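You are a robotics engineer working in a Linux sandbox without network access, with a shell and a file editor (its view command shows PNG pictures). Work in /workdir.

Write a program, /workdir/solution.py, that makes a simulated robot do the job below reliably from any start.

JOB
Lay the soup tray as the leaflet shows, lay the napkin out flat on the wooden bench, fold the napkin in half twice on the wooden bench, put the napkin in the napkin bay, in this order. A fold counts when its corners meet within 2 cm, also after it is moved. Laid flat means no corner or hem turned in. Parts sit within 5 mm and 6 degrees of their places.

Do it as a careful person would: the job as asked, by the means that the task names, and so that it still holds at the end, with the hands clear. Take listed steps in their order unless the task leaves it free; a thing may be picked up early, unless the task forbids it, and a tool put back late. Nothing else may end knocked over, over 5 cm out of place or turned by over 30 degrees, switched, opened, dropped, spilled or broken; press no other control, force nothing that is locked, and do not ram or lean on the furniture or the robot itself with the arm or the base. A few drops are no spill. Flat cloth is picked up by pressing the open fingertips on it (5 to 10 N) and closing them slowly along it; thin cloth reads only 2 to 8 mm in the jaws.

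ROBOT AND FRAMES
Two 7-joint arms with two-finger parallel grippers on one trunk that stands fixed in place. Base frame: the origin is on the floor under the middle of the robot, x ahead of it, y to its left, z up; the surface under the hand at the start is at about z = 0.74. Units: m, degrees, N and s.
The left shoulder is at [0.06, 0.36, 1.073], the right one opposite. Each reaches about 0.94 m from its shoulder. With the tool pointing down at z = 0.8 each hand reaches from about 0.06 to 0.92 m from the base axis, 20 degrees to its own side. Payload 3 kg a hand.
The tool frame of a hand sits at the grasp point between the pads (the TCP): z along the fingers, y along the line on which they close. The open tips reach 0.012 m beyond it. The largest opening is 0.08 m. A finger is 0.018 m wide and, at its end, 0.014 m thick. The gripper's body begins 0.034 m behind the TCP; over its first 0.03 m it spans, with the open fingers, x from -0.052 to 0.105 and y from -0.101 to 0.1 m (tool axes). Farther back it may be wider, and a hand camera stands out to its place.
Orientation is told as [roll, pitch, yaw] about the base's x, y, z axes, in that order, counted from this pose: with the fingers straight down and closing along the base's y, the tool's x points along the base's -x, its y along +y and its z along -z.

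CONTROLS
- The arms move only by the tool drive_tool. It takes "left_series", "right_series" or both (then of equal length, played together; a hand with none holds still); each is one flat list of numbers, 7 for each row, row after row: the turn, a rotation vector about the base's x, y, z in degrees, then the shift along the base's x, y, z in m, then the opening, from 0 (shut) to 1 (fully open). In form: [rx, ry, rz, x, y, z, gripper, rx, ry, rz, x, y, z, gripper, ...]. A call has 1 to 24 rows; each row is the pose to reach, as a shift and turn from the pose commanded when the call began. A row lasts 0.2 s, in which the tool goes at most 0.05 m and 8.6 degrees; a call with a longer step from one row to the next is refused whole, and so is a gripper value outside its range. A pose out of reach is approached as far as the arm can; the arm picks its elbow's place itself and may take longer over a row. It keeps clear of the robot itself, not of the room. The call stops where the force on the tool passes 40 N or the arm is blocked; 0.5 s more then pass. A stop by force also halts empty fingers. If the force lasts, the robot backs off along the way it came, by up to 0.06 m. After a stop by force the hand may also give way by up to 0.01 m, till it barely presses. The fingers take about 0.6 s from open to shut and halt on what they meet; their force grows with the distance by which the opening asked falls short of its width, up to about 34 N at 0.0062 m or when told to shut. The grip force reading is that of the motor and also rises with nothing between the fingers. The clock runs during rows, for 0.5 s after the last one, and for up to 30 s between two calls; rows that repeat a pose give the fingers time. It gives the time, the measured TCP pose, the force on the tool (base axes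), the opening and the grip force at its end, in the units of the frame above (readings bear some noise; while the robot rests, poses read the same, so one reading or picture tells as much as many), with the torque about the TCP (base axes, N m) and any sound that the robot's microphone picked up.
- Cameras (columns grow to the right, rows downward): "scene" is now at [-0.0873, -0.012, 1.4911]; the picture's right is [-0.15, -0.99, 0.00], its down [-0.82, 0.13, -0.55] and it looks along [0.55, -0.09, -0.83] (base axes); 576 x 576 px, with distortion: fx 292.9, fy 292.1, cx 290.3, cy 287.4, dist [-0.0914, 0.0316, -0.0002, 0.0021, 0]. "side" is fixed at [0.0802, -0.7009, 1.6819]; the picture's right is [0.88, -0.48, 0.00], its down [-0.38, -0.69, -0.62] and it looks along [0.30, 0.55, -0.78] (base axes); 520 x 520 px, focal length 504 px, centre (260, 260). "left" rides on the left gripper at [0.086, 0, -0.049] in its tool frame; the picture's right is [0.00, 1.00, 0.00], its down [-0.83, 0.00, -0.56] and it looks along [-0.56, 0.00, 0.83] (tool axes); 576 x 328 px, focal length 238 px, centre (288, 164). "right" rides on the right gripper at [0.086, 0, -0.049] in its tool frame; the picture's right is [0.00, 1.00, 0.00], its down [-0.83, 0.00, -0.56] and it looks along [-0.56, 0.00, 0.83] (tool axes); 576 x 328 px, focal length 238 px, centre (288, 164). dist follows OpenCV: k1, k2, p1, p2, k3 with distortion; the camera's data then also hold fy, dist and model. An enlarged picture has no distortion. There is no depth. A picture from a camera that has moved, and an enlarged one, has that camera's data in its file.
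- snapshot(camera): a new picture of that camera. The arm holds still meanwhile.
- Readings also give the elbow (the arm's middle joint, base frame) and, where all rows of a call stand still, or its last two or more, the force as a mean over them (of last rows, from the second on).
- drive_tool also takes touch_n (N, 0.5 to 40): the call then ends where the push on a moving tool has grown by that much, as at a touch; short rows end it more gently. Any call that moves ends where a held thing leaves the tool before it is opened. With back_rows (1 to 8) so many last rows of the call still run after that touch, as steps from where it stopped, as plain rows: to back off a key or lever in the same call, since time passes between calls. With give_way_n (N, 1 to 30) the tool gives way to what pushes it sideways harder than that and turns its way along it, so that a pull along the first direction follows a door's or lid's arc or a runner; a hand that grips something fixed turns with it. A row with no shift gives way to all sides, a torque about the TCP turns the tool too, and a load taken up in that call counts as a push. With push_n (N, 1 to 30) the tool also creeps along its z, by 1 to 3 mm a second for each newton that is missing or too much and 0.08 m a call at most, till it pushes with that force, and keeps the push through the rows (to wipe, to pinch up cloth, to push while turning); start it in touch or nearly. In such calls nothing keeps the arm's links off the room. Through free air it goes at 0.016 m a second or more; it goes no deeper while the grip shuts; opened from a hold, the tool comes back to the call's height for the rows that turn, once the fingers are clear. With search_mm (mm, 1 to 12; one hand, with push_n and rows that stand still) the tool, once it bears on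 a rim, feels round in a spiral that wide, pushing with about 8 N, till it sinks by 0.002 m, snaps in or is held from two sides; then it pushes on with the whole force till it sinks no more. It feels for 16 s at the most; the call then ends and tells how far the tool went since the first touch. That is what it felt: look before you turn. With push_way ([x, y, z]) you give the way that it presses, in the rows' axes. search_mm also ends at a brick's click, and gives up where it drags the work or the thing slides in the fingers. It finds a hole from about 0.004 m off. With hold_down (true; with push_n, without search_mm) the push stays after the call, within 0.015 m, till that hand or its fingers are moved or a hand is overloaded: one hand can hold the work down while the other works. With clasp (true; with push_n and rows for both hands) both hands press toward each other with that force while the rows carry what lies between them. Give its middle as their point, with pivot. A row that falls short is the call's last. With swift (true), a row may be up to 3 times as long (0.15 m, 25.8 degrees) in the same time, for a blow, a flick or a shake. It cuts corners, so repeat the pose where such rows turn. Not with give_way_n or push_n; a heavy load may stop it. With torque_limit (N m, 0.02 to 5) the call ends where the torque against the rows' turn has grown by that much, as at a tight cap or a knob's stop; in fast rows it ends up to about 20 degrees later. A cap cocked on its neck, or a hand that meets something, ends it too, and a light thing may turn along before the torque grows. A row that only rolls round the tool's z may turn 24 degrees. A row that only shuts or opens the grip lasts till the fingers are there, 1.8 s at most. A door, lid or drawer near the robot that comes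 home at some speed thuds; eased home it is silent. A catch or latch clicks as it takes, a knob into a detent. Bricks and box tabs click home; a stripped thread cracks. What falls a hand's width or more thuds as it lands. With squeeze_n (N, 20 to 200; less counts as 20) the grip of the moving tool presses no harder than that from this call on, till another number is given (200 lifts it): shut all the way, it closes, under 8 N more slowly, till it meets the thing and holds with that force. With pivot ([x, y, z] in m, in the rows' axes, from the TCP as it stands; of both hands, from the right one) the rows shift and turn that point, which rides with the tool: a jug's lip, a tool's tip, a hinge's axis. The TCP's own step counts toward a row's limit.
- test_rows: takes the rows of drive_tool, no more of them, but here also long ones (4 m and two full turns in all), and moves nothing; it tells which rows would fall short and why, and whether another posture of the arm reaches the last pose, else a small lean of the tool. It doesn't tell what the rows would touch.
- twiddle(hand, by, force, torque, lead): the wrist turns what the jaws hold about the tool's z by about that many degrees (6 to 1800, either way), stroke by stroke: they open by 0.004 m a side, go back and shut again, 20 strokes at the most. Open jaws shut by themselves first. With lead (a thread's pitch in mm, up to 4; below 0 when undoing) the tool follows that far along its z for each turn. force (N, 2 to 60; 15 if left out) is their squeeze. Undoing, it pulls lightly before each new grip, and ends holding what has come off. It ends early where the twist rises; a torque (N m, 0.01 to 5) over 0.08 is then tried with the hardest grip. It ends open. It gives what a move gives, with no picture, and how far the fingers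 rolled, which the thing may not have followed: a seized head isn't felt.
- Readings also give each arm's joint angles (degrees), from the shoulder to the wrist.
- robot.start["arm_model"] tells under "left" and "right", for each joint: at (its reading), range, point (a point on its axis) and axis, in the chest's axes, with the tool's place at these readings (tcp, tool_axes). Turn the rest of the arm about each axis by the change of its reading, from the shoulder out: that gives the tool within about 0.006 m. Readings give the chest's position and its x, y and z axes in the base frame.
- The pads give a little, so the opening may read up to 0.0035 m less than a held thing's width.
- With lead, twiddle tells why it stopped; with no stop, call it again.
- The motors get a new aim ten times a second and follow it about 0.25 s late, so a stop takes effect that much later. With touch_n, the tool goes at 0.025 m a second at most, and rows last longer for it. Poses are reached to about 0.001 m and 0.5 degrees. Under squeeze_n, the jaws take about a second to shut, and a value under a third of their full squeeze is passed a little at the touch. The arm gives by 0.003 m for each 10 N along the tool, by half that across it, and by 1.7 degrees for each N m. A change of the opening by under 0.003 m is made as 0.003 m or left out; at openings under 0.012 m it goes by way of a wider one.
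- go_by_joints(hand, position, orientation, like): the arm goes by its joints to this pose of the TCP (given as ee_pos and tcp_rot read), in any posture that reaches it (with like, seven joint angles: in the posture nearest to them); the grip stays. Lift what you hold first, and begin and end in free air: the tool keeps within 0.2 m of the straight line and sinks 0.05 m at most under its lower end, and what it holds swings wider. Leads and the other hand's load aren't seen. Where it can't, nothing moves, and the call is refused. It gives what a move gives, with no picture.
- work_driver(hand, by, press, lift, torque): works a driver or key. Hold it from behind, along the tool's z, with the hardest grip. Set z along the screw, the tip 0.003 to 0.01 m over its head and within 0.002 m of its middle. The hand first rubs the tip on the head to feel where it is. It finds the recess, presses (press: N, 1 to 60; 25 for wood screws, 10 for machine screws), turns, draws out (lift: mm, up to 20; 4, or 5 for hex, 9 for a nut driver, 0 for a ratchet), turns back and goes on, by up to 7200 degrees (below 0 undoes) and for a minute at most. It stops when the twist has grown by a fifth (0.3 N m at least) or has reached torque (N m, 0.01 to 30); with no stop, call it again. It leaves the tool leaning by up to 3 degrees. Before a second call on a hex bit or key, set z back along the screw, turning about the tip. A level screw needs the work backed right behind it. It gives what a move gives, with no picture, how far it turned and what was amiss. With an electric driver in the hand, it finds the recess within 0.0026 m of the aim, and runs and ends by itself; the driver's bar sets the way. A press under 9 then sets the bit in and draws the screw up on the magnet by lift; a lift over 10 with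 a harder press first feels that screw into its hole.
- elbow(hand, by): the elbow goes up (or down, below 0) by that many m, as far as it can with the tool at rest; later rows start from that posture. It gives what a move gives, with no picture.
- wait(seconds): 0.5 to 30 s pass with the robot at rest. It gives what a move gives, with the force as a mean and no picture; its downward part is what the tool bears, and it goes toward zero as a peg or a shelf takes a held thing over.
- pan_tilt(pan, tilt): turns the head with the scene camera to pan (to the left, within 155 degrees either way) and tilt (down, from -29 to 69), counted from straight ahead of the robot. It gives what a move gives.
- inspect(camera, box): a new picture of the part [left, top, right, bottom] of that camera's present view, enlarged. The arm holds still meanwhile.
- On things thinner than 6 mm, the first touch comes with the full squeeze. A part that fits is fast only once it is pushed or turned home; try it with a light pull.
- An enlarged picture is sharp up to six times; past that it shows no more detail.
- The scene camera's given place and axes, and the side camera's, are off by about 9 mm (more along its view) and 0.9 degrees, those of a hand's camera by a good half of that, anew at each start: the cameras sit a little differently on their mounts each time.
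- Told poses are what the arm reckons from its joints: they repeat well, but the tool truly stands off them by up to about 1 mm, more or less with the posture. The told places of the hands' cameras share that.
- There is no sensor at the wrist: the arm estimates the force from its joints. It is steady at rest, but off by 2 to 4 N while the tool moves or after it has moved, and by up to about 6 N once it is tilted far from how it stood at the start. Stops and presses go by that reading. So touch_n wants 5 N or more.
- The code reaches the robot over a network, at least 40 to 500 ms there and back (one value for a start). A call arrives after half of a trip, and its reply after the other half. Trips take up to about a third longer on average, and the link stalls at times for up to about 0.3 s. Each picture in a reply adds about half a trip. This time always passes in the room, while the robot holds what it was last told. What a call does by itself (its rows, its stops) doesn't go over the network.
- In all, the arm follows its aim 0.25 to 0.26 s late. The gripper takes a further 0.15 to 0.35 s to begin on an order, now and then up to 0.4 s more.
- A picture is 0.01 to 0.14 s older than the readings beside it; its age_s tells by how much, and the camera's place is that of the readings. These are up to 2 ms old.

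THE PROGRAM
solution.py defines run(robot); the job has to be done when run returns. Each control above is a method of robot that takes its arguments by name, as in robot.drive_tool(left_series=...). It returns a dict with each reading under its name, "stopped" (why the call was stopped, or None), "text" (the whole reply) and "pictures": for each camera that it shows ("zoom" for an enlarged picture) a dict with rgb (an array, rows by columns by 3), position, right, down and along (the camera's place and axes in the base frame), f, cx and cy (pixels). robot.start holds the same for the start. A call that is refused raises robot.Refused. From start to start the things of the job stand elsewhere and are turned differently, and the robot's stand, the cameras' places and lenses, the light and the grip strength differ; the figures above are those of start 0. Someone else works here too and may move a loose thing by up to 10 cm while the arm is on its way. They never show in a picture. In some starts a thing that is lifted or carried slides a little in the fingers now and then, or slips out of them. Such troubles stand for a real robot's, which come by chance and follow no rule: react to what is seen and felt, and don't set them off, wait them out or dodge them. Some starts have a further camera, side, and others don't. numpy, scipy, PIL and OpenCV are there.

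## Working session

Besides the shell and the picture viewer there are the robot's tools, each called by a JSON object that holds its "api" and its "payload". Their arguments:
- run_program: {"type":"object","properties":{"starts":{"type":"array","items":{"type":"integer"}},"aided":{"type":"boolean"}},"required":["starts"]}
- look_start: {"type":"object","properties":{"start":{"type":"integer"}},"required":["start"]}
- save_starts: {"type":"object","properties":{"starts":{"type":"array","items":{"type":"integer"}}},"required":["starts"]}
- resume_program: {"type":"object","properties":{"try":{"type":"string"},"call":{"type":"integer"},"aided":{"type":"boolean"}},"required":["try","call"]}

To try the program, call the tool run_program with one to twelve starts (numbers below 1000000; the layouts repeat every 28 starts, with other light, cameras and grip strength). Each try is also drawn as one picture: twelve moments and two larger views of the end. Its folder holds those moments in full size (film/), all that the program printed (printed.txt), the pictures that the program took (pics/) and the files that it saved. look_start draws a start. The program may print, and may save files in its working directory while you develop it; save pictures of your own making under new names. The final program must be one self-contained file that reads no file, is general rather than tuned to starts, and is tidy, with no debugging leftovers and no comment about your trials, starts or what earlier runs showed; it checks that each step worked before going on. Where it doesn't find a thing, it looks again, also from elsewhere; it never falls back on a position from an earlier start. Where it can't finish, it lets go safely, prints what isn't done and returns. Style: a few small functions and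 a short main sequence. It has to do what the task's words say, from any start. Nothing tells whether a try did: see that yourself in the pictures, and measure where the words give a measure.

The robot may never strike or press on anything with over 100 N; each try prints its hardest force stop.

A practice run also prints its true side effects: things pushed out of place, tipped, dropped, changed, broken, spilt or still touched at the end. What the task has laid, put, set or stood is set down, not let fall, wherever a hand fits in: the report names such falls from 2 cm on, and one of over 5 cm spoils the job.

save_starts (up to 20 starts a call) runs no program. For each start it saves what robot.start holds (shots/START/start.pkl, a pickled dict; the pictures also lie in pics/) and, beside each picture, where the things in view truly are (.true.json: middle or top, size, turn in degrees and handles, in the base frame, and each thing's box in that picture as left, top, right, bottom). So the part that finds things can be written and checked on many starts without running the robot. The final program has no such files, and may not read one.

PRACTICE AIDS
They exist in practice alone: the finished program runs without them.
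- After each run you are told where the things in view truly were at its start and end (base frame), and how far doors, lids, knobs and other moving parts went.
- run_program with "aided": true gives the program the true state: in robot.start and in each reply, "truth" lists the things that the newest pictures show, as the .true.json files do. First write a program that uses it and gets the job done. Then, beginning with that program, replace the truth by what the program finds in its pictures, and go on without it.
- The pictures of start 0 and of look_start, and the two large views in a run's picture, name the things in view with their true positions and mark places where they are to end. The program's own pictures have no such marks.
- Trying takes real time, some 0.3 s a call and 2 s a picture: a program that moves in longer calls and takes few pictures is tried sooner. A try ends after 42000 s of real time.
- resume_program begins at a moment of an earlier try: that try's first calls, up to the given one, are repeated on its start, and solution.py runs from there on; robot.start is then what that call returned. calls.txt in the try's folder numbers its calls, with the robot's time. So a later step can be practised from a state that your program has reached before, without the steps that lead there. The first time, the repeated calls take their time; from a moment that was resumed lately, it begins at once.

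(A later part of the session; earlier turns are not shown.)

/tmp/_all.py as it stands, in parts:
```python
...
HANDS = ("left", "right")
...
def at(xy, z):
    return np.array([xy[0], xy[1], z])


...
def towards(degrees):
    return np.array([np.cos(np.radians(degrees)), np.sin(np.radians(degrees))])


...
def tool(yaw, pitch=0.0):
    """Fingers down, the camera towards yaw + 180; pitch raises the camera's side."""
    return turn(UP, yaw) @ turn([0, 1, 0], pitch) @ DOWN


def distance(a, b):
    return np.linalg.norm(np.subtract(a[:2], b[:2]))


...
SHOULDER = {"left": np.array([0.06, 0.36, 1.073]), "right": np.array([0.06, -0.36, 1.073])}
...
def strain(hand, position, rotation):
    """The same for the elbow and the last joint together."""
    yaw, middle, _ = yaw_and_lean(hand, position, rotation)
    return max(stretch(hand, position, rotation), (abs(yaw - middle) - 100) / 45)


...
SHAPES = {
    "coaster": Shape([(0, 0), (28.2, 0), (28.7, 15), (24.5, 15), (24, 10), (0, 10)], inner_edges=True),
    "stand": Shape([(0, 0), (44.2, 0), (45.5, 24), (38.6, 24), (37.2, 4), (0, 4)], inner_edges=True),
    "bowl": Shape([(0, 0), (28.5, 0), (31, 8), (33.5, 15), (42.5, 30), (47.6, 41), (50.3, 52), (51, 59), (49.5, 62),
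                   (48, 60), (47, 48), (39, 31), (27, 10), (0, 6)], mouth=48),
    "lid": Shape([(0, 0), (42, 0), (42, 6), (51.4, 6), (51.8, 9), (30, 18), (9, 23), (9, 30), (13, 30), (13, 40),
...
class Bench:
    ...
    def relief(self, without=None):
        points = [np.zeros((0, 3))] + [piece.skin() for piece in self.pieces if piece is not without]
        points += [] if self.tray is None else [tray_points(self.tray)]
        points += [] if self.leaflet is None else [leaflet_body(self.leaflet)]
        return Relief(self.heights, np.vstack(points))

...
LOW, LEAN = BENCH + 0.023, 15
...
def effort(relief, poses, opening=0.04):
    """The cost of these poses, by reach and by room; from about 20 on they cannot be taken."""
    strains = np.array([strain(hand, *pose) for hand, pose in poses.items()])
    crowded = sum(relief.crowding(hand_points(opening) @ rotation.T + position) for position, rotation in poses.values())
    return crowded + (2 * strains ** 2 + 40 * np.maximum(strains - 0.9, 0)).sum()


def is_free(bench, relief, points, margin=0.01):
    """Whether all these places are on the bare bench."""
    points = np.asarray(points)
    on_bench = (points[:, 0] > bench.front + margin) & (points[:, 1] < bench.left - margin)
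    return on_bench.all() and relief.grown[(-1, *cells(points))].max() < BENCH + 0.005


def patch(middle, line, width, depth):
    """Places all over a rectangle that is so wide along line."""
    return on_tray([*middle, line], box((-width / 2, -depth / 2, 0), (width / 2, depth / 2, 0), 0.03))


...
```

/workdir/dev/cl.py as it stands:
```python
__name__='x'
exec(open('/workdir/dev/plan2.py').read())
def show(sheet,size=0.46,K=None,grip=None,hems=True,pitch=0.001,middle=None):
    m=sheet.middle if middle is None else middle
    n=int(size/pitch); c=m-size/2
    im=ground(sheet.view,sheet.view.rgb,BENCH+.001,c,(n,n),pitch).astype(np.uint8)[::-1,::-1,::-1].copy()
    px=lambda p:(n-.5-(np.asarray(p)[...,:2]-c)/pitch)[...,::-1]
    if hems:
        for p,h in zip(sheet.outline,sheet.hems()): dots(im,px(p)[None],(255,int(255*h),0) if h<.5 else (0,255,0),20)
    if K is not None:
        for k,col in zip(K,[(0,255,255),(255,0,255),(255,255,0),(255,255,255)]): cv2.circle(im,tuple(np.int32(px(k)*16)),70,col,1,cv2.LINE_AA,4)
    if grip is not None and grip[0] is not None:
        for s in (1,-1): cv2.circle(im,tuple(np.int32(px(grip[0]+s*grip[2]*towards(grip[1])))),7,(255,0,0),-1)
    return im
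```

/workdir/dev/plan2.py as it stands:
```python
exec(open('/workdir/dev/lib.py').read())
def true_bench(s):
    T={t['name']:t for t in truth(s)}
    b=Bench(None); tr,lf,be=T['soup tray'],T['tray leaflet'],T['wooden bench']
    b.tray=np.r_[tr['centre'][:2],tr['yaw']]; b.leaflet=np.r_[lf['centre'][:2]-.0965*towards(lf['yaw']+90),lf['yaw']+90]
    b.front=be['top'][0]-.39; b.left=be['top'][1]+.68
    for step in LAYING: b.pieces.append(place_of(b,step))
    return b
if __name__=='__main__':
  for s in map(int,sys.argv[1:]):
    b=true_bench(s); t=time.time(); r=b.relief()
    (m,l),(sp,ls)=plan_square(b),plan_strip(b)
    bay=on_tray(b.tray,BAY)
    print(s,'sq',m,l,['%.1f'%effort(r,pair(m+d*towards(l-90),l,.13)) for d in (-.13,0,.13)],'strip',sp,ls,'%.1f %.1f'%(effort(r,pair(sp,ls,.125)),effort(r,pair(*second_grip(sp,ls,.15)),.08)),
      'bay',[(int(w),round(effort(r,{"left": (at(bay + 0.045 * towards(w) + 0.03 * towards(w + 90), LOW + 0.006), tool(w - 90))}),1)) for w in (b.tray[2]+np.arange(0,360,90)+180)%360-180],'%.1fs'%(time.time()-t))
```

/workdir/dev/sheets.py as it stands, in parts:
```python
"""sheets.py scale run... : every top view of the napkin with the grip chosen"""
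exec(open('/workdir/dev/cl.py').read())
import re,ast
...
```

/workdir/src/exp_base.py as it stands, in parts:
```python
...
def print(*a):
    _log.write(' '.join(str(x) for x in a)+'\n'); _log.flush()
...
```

```bash
cd /workdir && sed -n 1,50p part/40_ware.py; sed -n 30,60p part/30_tray.py; grep -n "near the other" runs/044_start*/log.txt | cut -c1-420
```

```text
# ---------------------------------------------------------------- the tableware

class Shape:
    """A turned piece, given by its cross-section (radius, height in mm), from the foot round to the inside."""

    def __init__(self, section, inner_edges=False, mouth=0):
        corners = np.array(section) / 1000
        self.radius, self.height = corners.max(0)
        self.inner_edges, self.mouth = inner_edges, mouth / 1000
        self.section = np.vstack([np.linspace(a, b, int(np.linalg.norm(b - a) / 0.006) + 1, endpoint=False)
                                  for a, b in zip(corners, corners[1:])] + [corners[-1:]])
        self.ring = np.c_[towards(np.arange(0, 360, 7.5)).T, np.zeros(48)]
        radii, heights = self.section.T[:, :, None, None]
        self.skin = radii * self.ring + (heights - self.height / 2) * UP
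        self.round = np.broadcast_to(np.cross(UP, self.ring), self.skin.shape)
        self.slope = unit(np.diff(self.skin, axis=0))
        self.normal = np.cross(self.round[1:], self.slope)
        self.sharp = (self.normal[1:] * self.normal[:-1]).sum(-1) < 0.3
        self.solid = cv2.fillPoly(np.zeros((300, 240), np.uint8), [np.int32(corners * 4000 + [0, 4])], 1)
        self.solid = cv2.erode(self.solid, np.ones((3, 3)))

    def holds(self, points):
        rows = np.clip((points[..., 2] + self.height / 2) * 4000 + 4.5, 0, 299).astype(int)
        return self.solid[rows, np.minimum(np.hypot(points[..., 0], points[..., 1]) * 4000 + 0.5, 239).astype(int)] > 0

    def outline(self, eye):
        """Points, tangents and outward directions of the edges seen from eye, all in the piece's frame."""
        front = ((eye - self.skin[:-1]) * self.normal).sum(-1) > 0
        rims = (front[1:] != front[:-1]) | (self.sharp & front[1:] & self.inner_edges)
        flanks = front != np.roll(front, 1, axis=1)
        points = np.vstack([self.skin[1:-1][rims], (self.skin[1:] + self.skin[:-1])[flanks] / 2])
        tangents = np.vstack([self.round[1:-1][rims], self.slope[flanks]])
        outward = np.vstack([(self.normal[1:] + self.normal[:-1])[rims], self.normal[flanks]])
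        sight = np.arange(0.003, 2.2 * self.radius, 0.002)[:, None] * unit(eye - points)[:, None]
        seen = ~self.holds(points[:, None] + sight).any(1)
        if not self.inner_edges:
            seen &= ((outward * points)[:, :2].sum(1) > 0) & ~self.holds(points[:, None] - sight).any(1)
        return points[seen], tangents[seen], outward[seen]

    def opening(self):
        """The same for the edge of a vessel's dark mouth."""
        return self.mouth * self.ring + (self.height / 2 - 0.001) * UP, self.round[0], self.ring


SHAPES = {
    "coaster": Shape([(0, 0), (28.2, 0), (28.7, 15), (24.5, 15), (24, 10), (0, 10)], inner_edges=True),
    "stand": Shape([(0, 0), (44.2, 0), (45.5, 24), (38.6, 24), (37.2, 4), (0, 4)], inner_edges=True),
    "bowl": Shape([(0, 0), (28.5, 0), (31, 8), (33.5, 15), (42.5, 30), (47.6, 41), (50.3, 52), (51, 59), (49.5, 62),

def on_tray(tray, xy):
    """A place in the tray's frame, in the base frame; tray is (x, y, yaw)."""
    return np.asarray(xy)[..., :2] @ turn(UP, tray[2])[:2, :2].T + tray[:2]


def in_tray(tray, xy):
    return (np.asarray(xy)[..., :2] - tray[:2]) @ turn(UP, tray[2])[:2, :2]


def tray_outline(tray, view, model):
    """Walls that face the camera end at the floor, the others at their top."""
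    xy = on_tray(tray, model)
    outward = np.c_[on_tray([0, 0, tray[2]], model[:, 2:4]), np.zeros(len(xy))]
    hidden = ((view.eye[:2] - xy) * outward[:, :2]).sum(1) < 0
    return np.c_[xy, FLOOR + model[:, 4] * hidden], np.cross(UP, outward), outward


def fit_tray(tray, views, mount=None, reaches=(0.008, 0.004, 0.002), model=TRAY_EDGES, slack=(0.02, 0.02, 5)):
    """Refine the tray's pose, and the camera's mount if given. Returns both and the share of edges that fit."""
    guess = np.r_[tray, [] if mount is None else mount]
    slack = np.r_[slack, [0.01] * (len(guess) - 3)]

    def misses(x):
        if mount is not None:
            for view in views:
                view.remount(x[3:])
        return [e.misses(tray_outline(x, e.view, model)[0]) for e in edges]

    def residuals(x):
        return np.concatenate([m * e.weight for m, e in zip(misses(x), edges)] + [(x - guess) / slack])
runs/044_start0/log.txt:210:  go t=402.6 r=1605 stopped in row 10 (left hand): the arm was blocked (arm near the other arm); the commanded pose is now the measured one  (l [0.548 0.3829 0.9323] [-0.1 -15 -160.9] err 18.4 [0.7 -0.5 -1.6] 0.002 19) (r [0.3269 0.3077 0.934] [0.1 -15.1 19.3] err 11.3 [0 -1.2 -1.3] 0.0019 29.5)
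runs/044_start3/log.txt:273:  go t=532.7 r=2323 stopped in row 4 (left hand): the arm was blocked (arm near the other arm); the commanded pose is now the measured one  (l [0.498 0.3313 0.8199] [-0.5 -15.2 -50.4] err 57.8 [0.2 2.4 -2.6] 0.0303 0.1) (r [0.5851 0.2199 0.8149] [-1.2 -15.3 129.3] err 52.7 [-0.8 0.4 -3.8] 0.0303 0.3)
```

```bash
cd /workdir && python - <<'E'
exec(open('/workdir/dev/cl.py').read())
print({k:(round(v.radius,4),round(v.height,4)) for k,v in SHAPES.items()})
def pair2(middle,line,half,leans):
    return {hand:(at(middle+side*(half+.012*np.sin(np.radians(lean))-.009*np.cos(np.radians(lean)))*towards(line),LOW),tool(line+90+90*side,-lean)) for hand,side,lean in zip(HANDS,(1,-1),leans)}
for s in (11,13,5,21,25,3):
    b=true_bench(s); r=b.relief(); b.left+=.01; b.front-=.01
    print(s,b.tray.round(3),b.leaflet.round(3),b.front,b.left)
    for lean in (0,8,15):
        best=[]
        for x in b.front+np.arange(.18,.33,.01):
          for y in b.left-np.arange(.18,.3,.01):
            for line in range(66,103,6):
                m=np.array([x,y])
                if not is_free(b,r,patch(m,line,.32,.32),.015): continue
                P=pair2(m+.13*towards(line-90),line,.13,(15,lean)); N=pair2(m-.13*towards(line-90),line,.13,(15,lean))
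                w=N['left'][0]-.207*N['left'][1][:,2]
                best.append((round(effort(r,P)+effort(r,N)+60*max(0,.35-distance(w,SHOULDER['left'])),1),round(strain('right',*P['right']),2),m.round(2),line,round(distance(w,SHOULDER['left']),3)))
        print('  ',lean,min(best,key=lambda t:t[0]))
E
```

```text
{'coaster': (np.float64(0.0287), np.float64(0.015)), 'stand': (np.float64(0.0455), np.float64(0.024)), 'bowl': (np.float64(0.051), np.float64(0.062)), 'lid': (np.float64(0.0518), np.float64(0.042)), 'dish': (np.float64(0.0244), np.float64(0.034)), 'shaker': (np.float64(0.0168), np.float64(0.058)), 'tumbler': (np.float64(0.0262), np.float64(0.072))}
11 [  0.439   0.071 -75.   ] [ 0.682 -0.     2.   ] 0.22999999999999998 0.6900000000000001
   0 (np.float64(45.3), np.float64(1.83), array([0.41, 0.45]), 90, np.float64(0.347))
   8 (np.float64(29.3), np.float64(1.48), array([0.41, 0.45]), 90, np.float64(0.347))
   15 (np.float64(21.7), np.float64(1.23), array([0.44, 0.48]), 78, np.float64(0.433))
13 [ 0.462 -0.02  87.   ] [ 0.677 -0.17  -4.   ] 0.22999999999999998 0.5900000000000001
   0 (np.float64(3.1), np.float64(0.88), array([0.43, 0.38]), 84, np.float64(0.334))
   8 (np.float64(1.6), np.float64(0.74), array([0.44, 0.39]), 84, np.float64(0.348))
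   15 (np.float64(1.8), np.float64(0.87), array([0.48, 0.39]), 84, np.float64(0.38))
5 [  0.422  -0.096 -95.   ] [ 0.61  -0.005 -1.   ] 0.22999999999999998 0.5900000000000001
   0 (np.float64(0.3), np.float64(0.13), array([0.46, 0.36]), 66, np.float64(0.414))
   8 (np.float64(0.3), 0, array([0.46, 0.36]), 66, np.float64(0.414))
   15 (np.float64(0.0), 0, array([0.46, 0.36]), 66, np.float64(0.414))
21 [  0.446  -0.054 100.   ] [  0.688  -0.049 -10.   ] 0.22999999999999998 0.5900000000000001
   0 (np.float64(1.0), np.float64(0.7), array([0.44, 0.38]), 78, np.float64(0.365))
   8 (np.float64(0.5), np.float64(0.33), array([0.44, 0.38]), 78, np.float64(0.365))
   15 (np.float64(0.2), np.float64(0.35), array([0.5 , 0.32]), 84, np.float64(0.362))
25 [ 0.504 -0.088 95.   ] [ 0.739 -0.116  8.   ] 0.28 0.54
   0 (np.float64(1.1), np.float64(0.63), array([0.49, 0.33]), 78, np.float64(0.38))
   8 (np.float64(0.7), np.float64(0.59), array([0.48, 0.34]), 84, np.float64(0.353))
   15 (np.float64(0.5), np.float64(0.33), array([0.48, 0.34]), 84, np.float64(0.353))
3 [  0.492  -0.069 -87.   ] [ 0.721 -0.127  8.   ] 0.28 0.54
   0 (np.float64(0.6), np.float64(0.53), array([0.49, 0.32]), 78, np.float64(0.376))
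   8 (np.float64(0.1), np.float64(0.18), array([0.49, 0.32]), 78, np.float64(0.376))
   15 (np.float64(0.5), np.float64(0.33), array([0.48, 0.34]), 84, np.float64(0.353))
```

```bash
cd /workdir && python dev/sheets.py 225 044_start3 044_start11 044_start1
```

```text
(no output)
```

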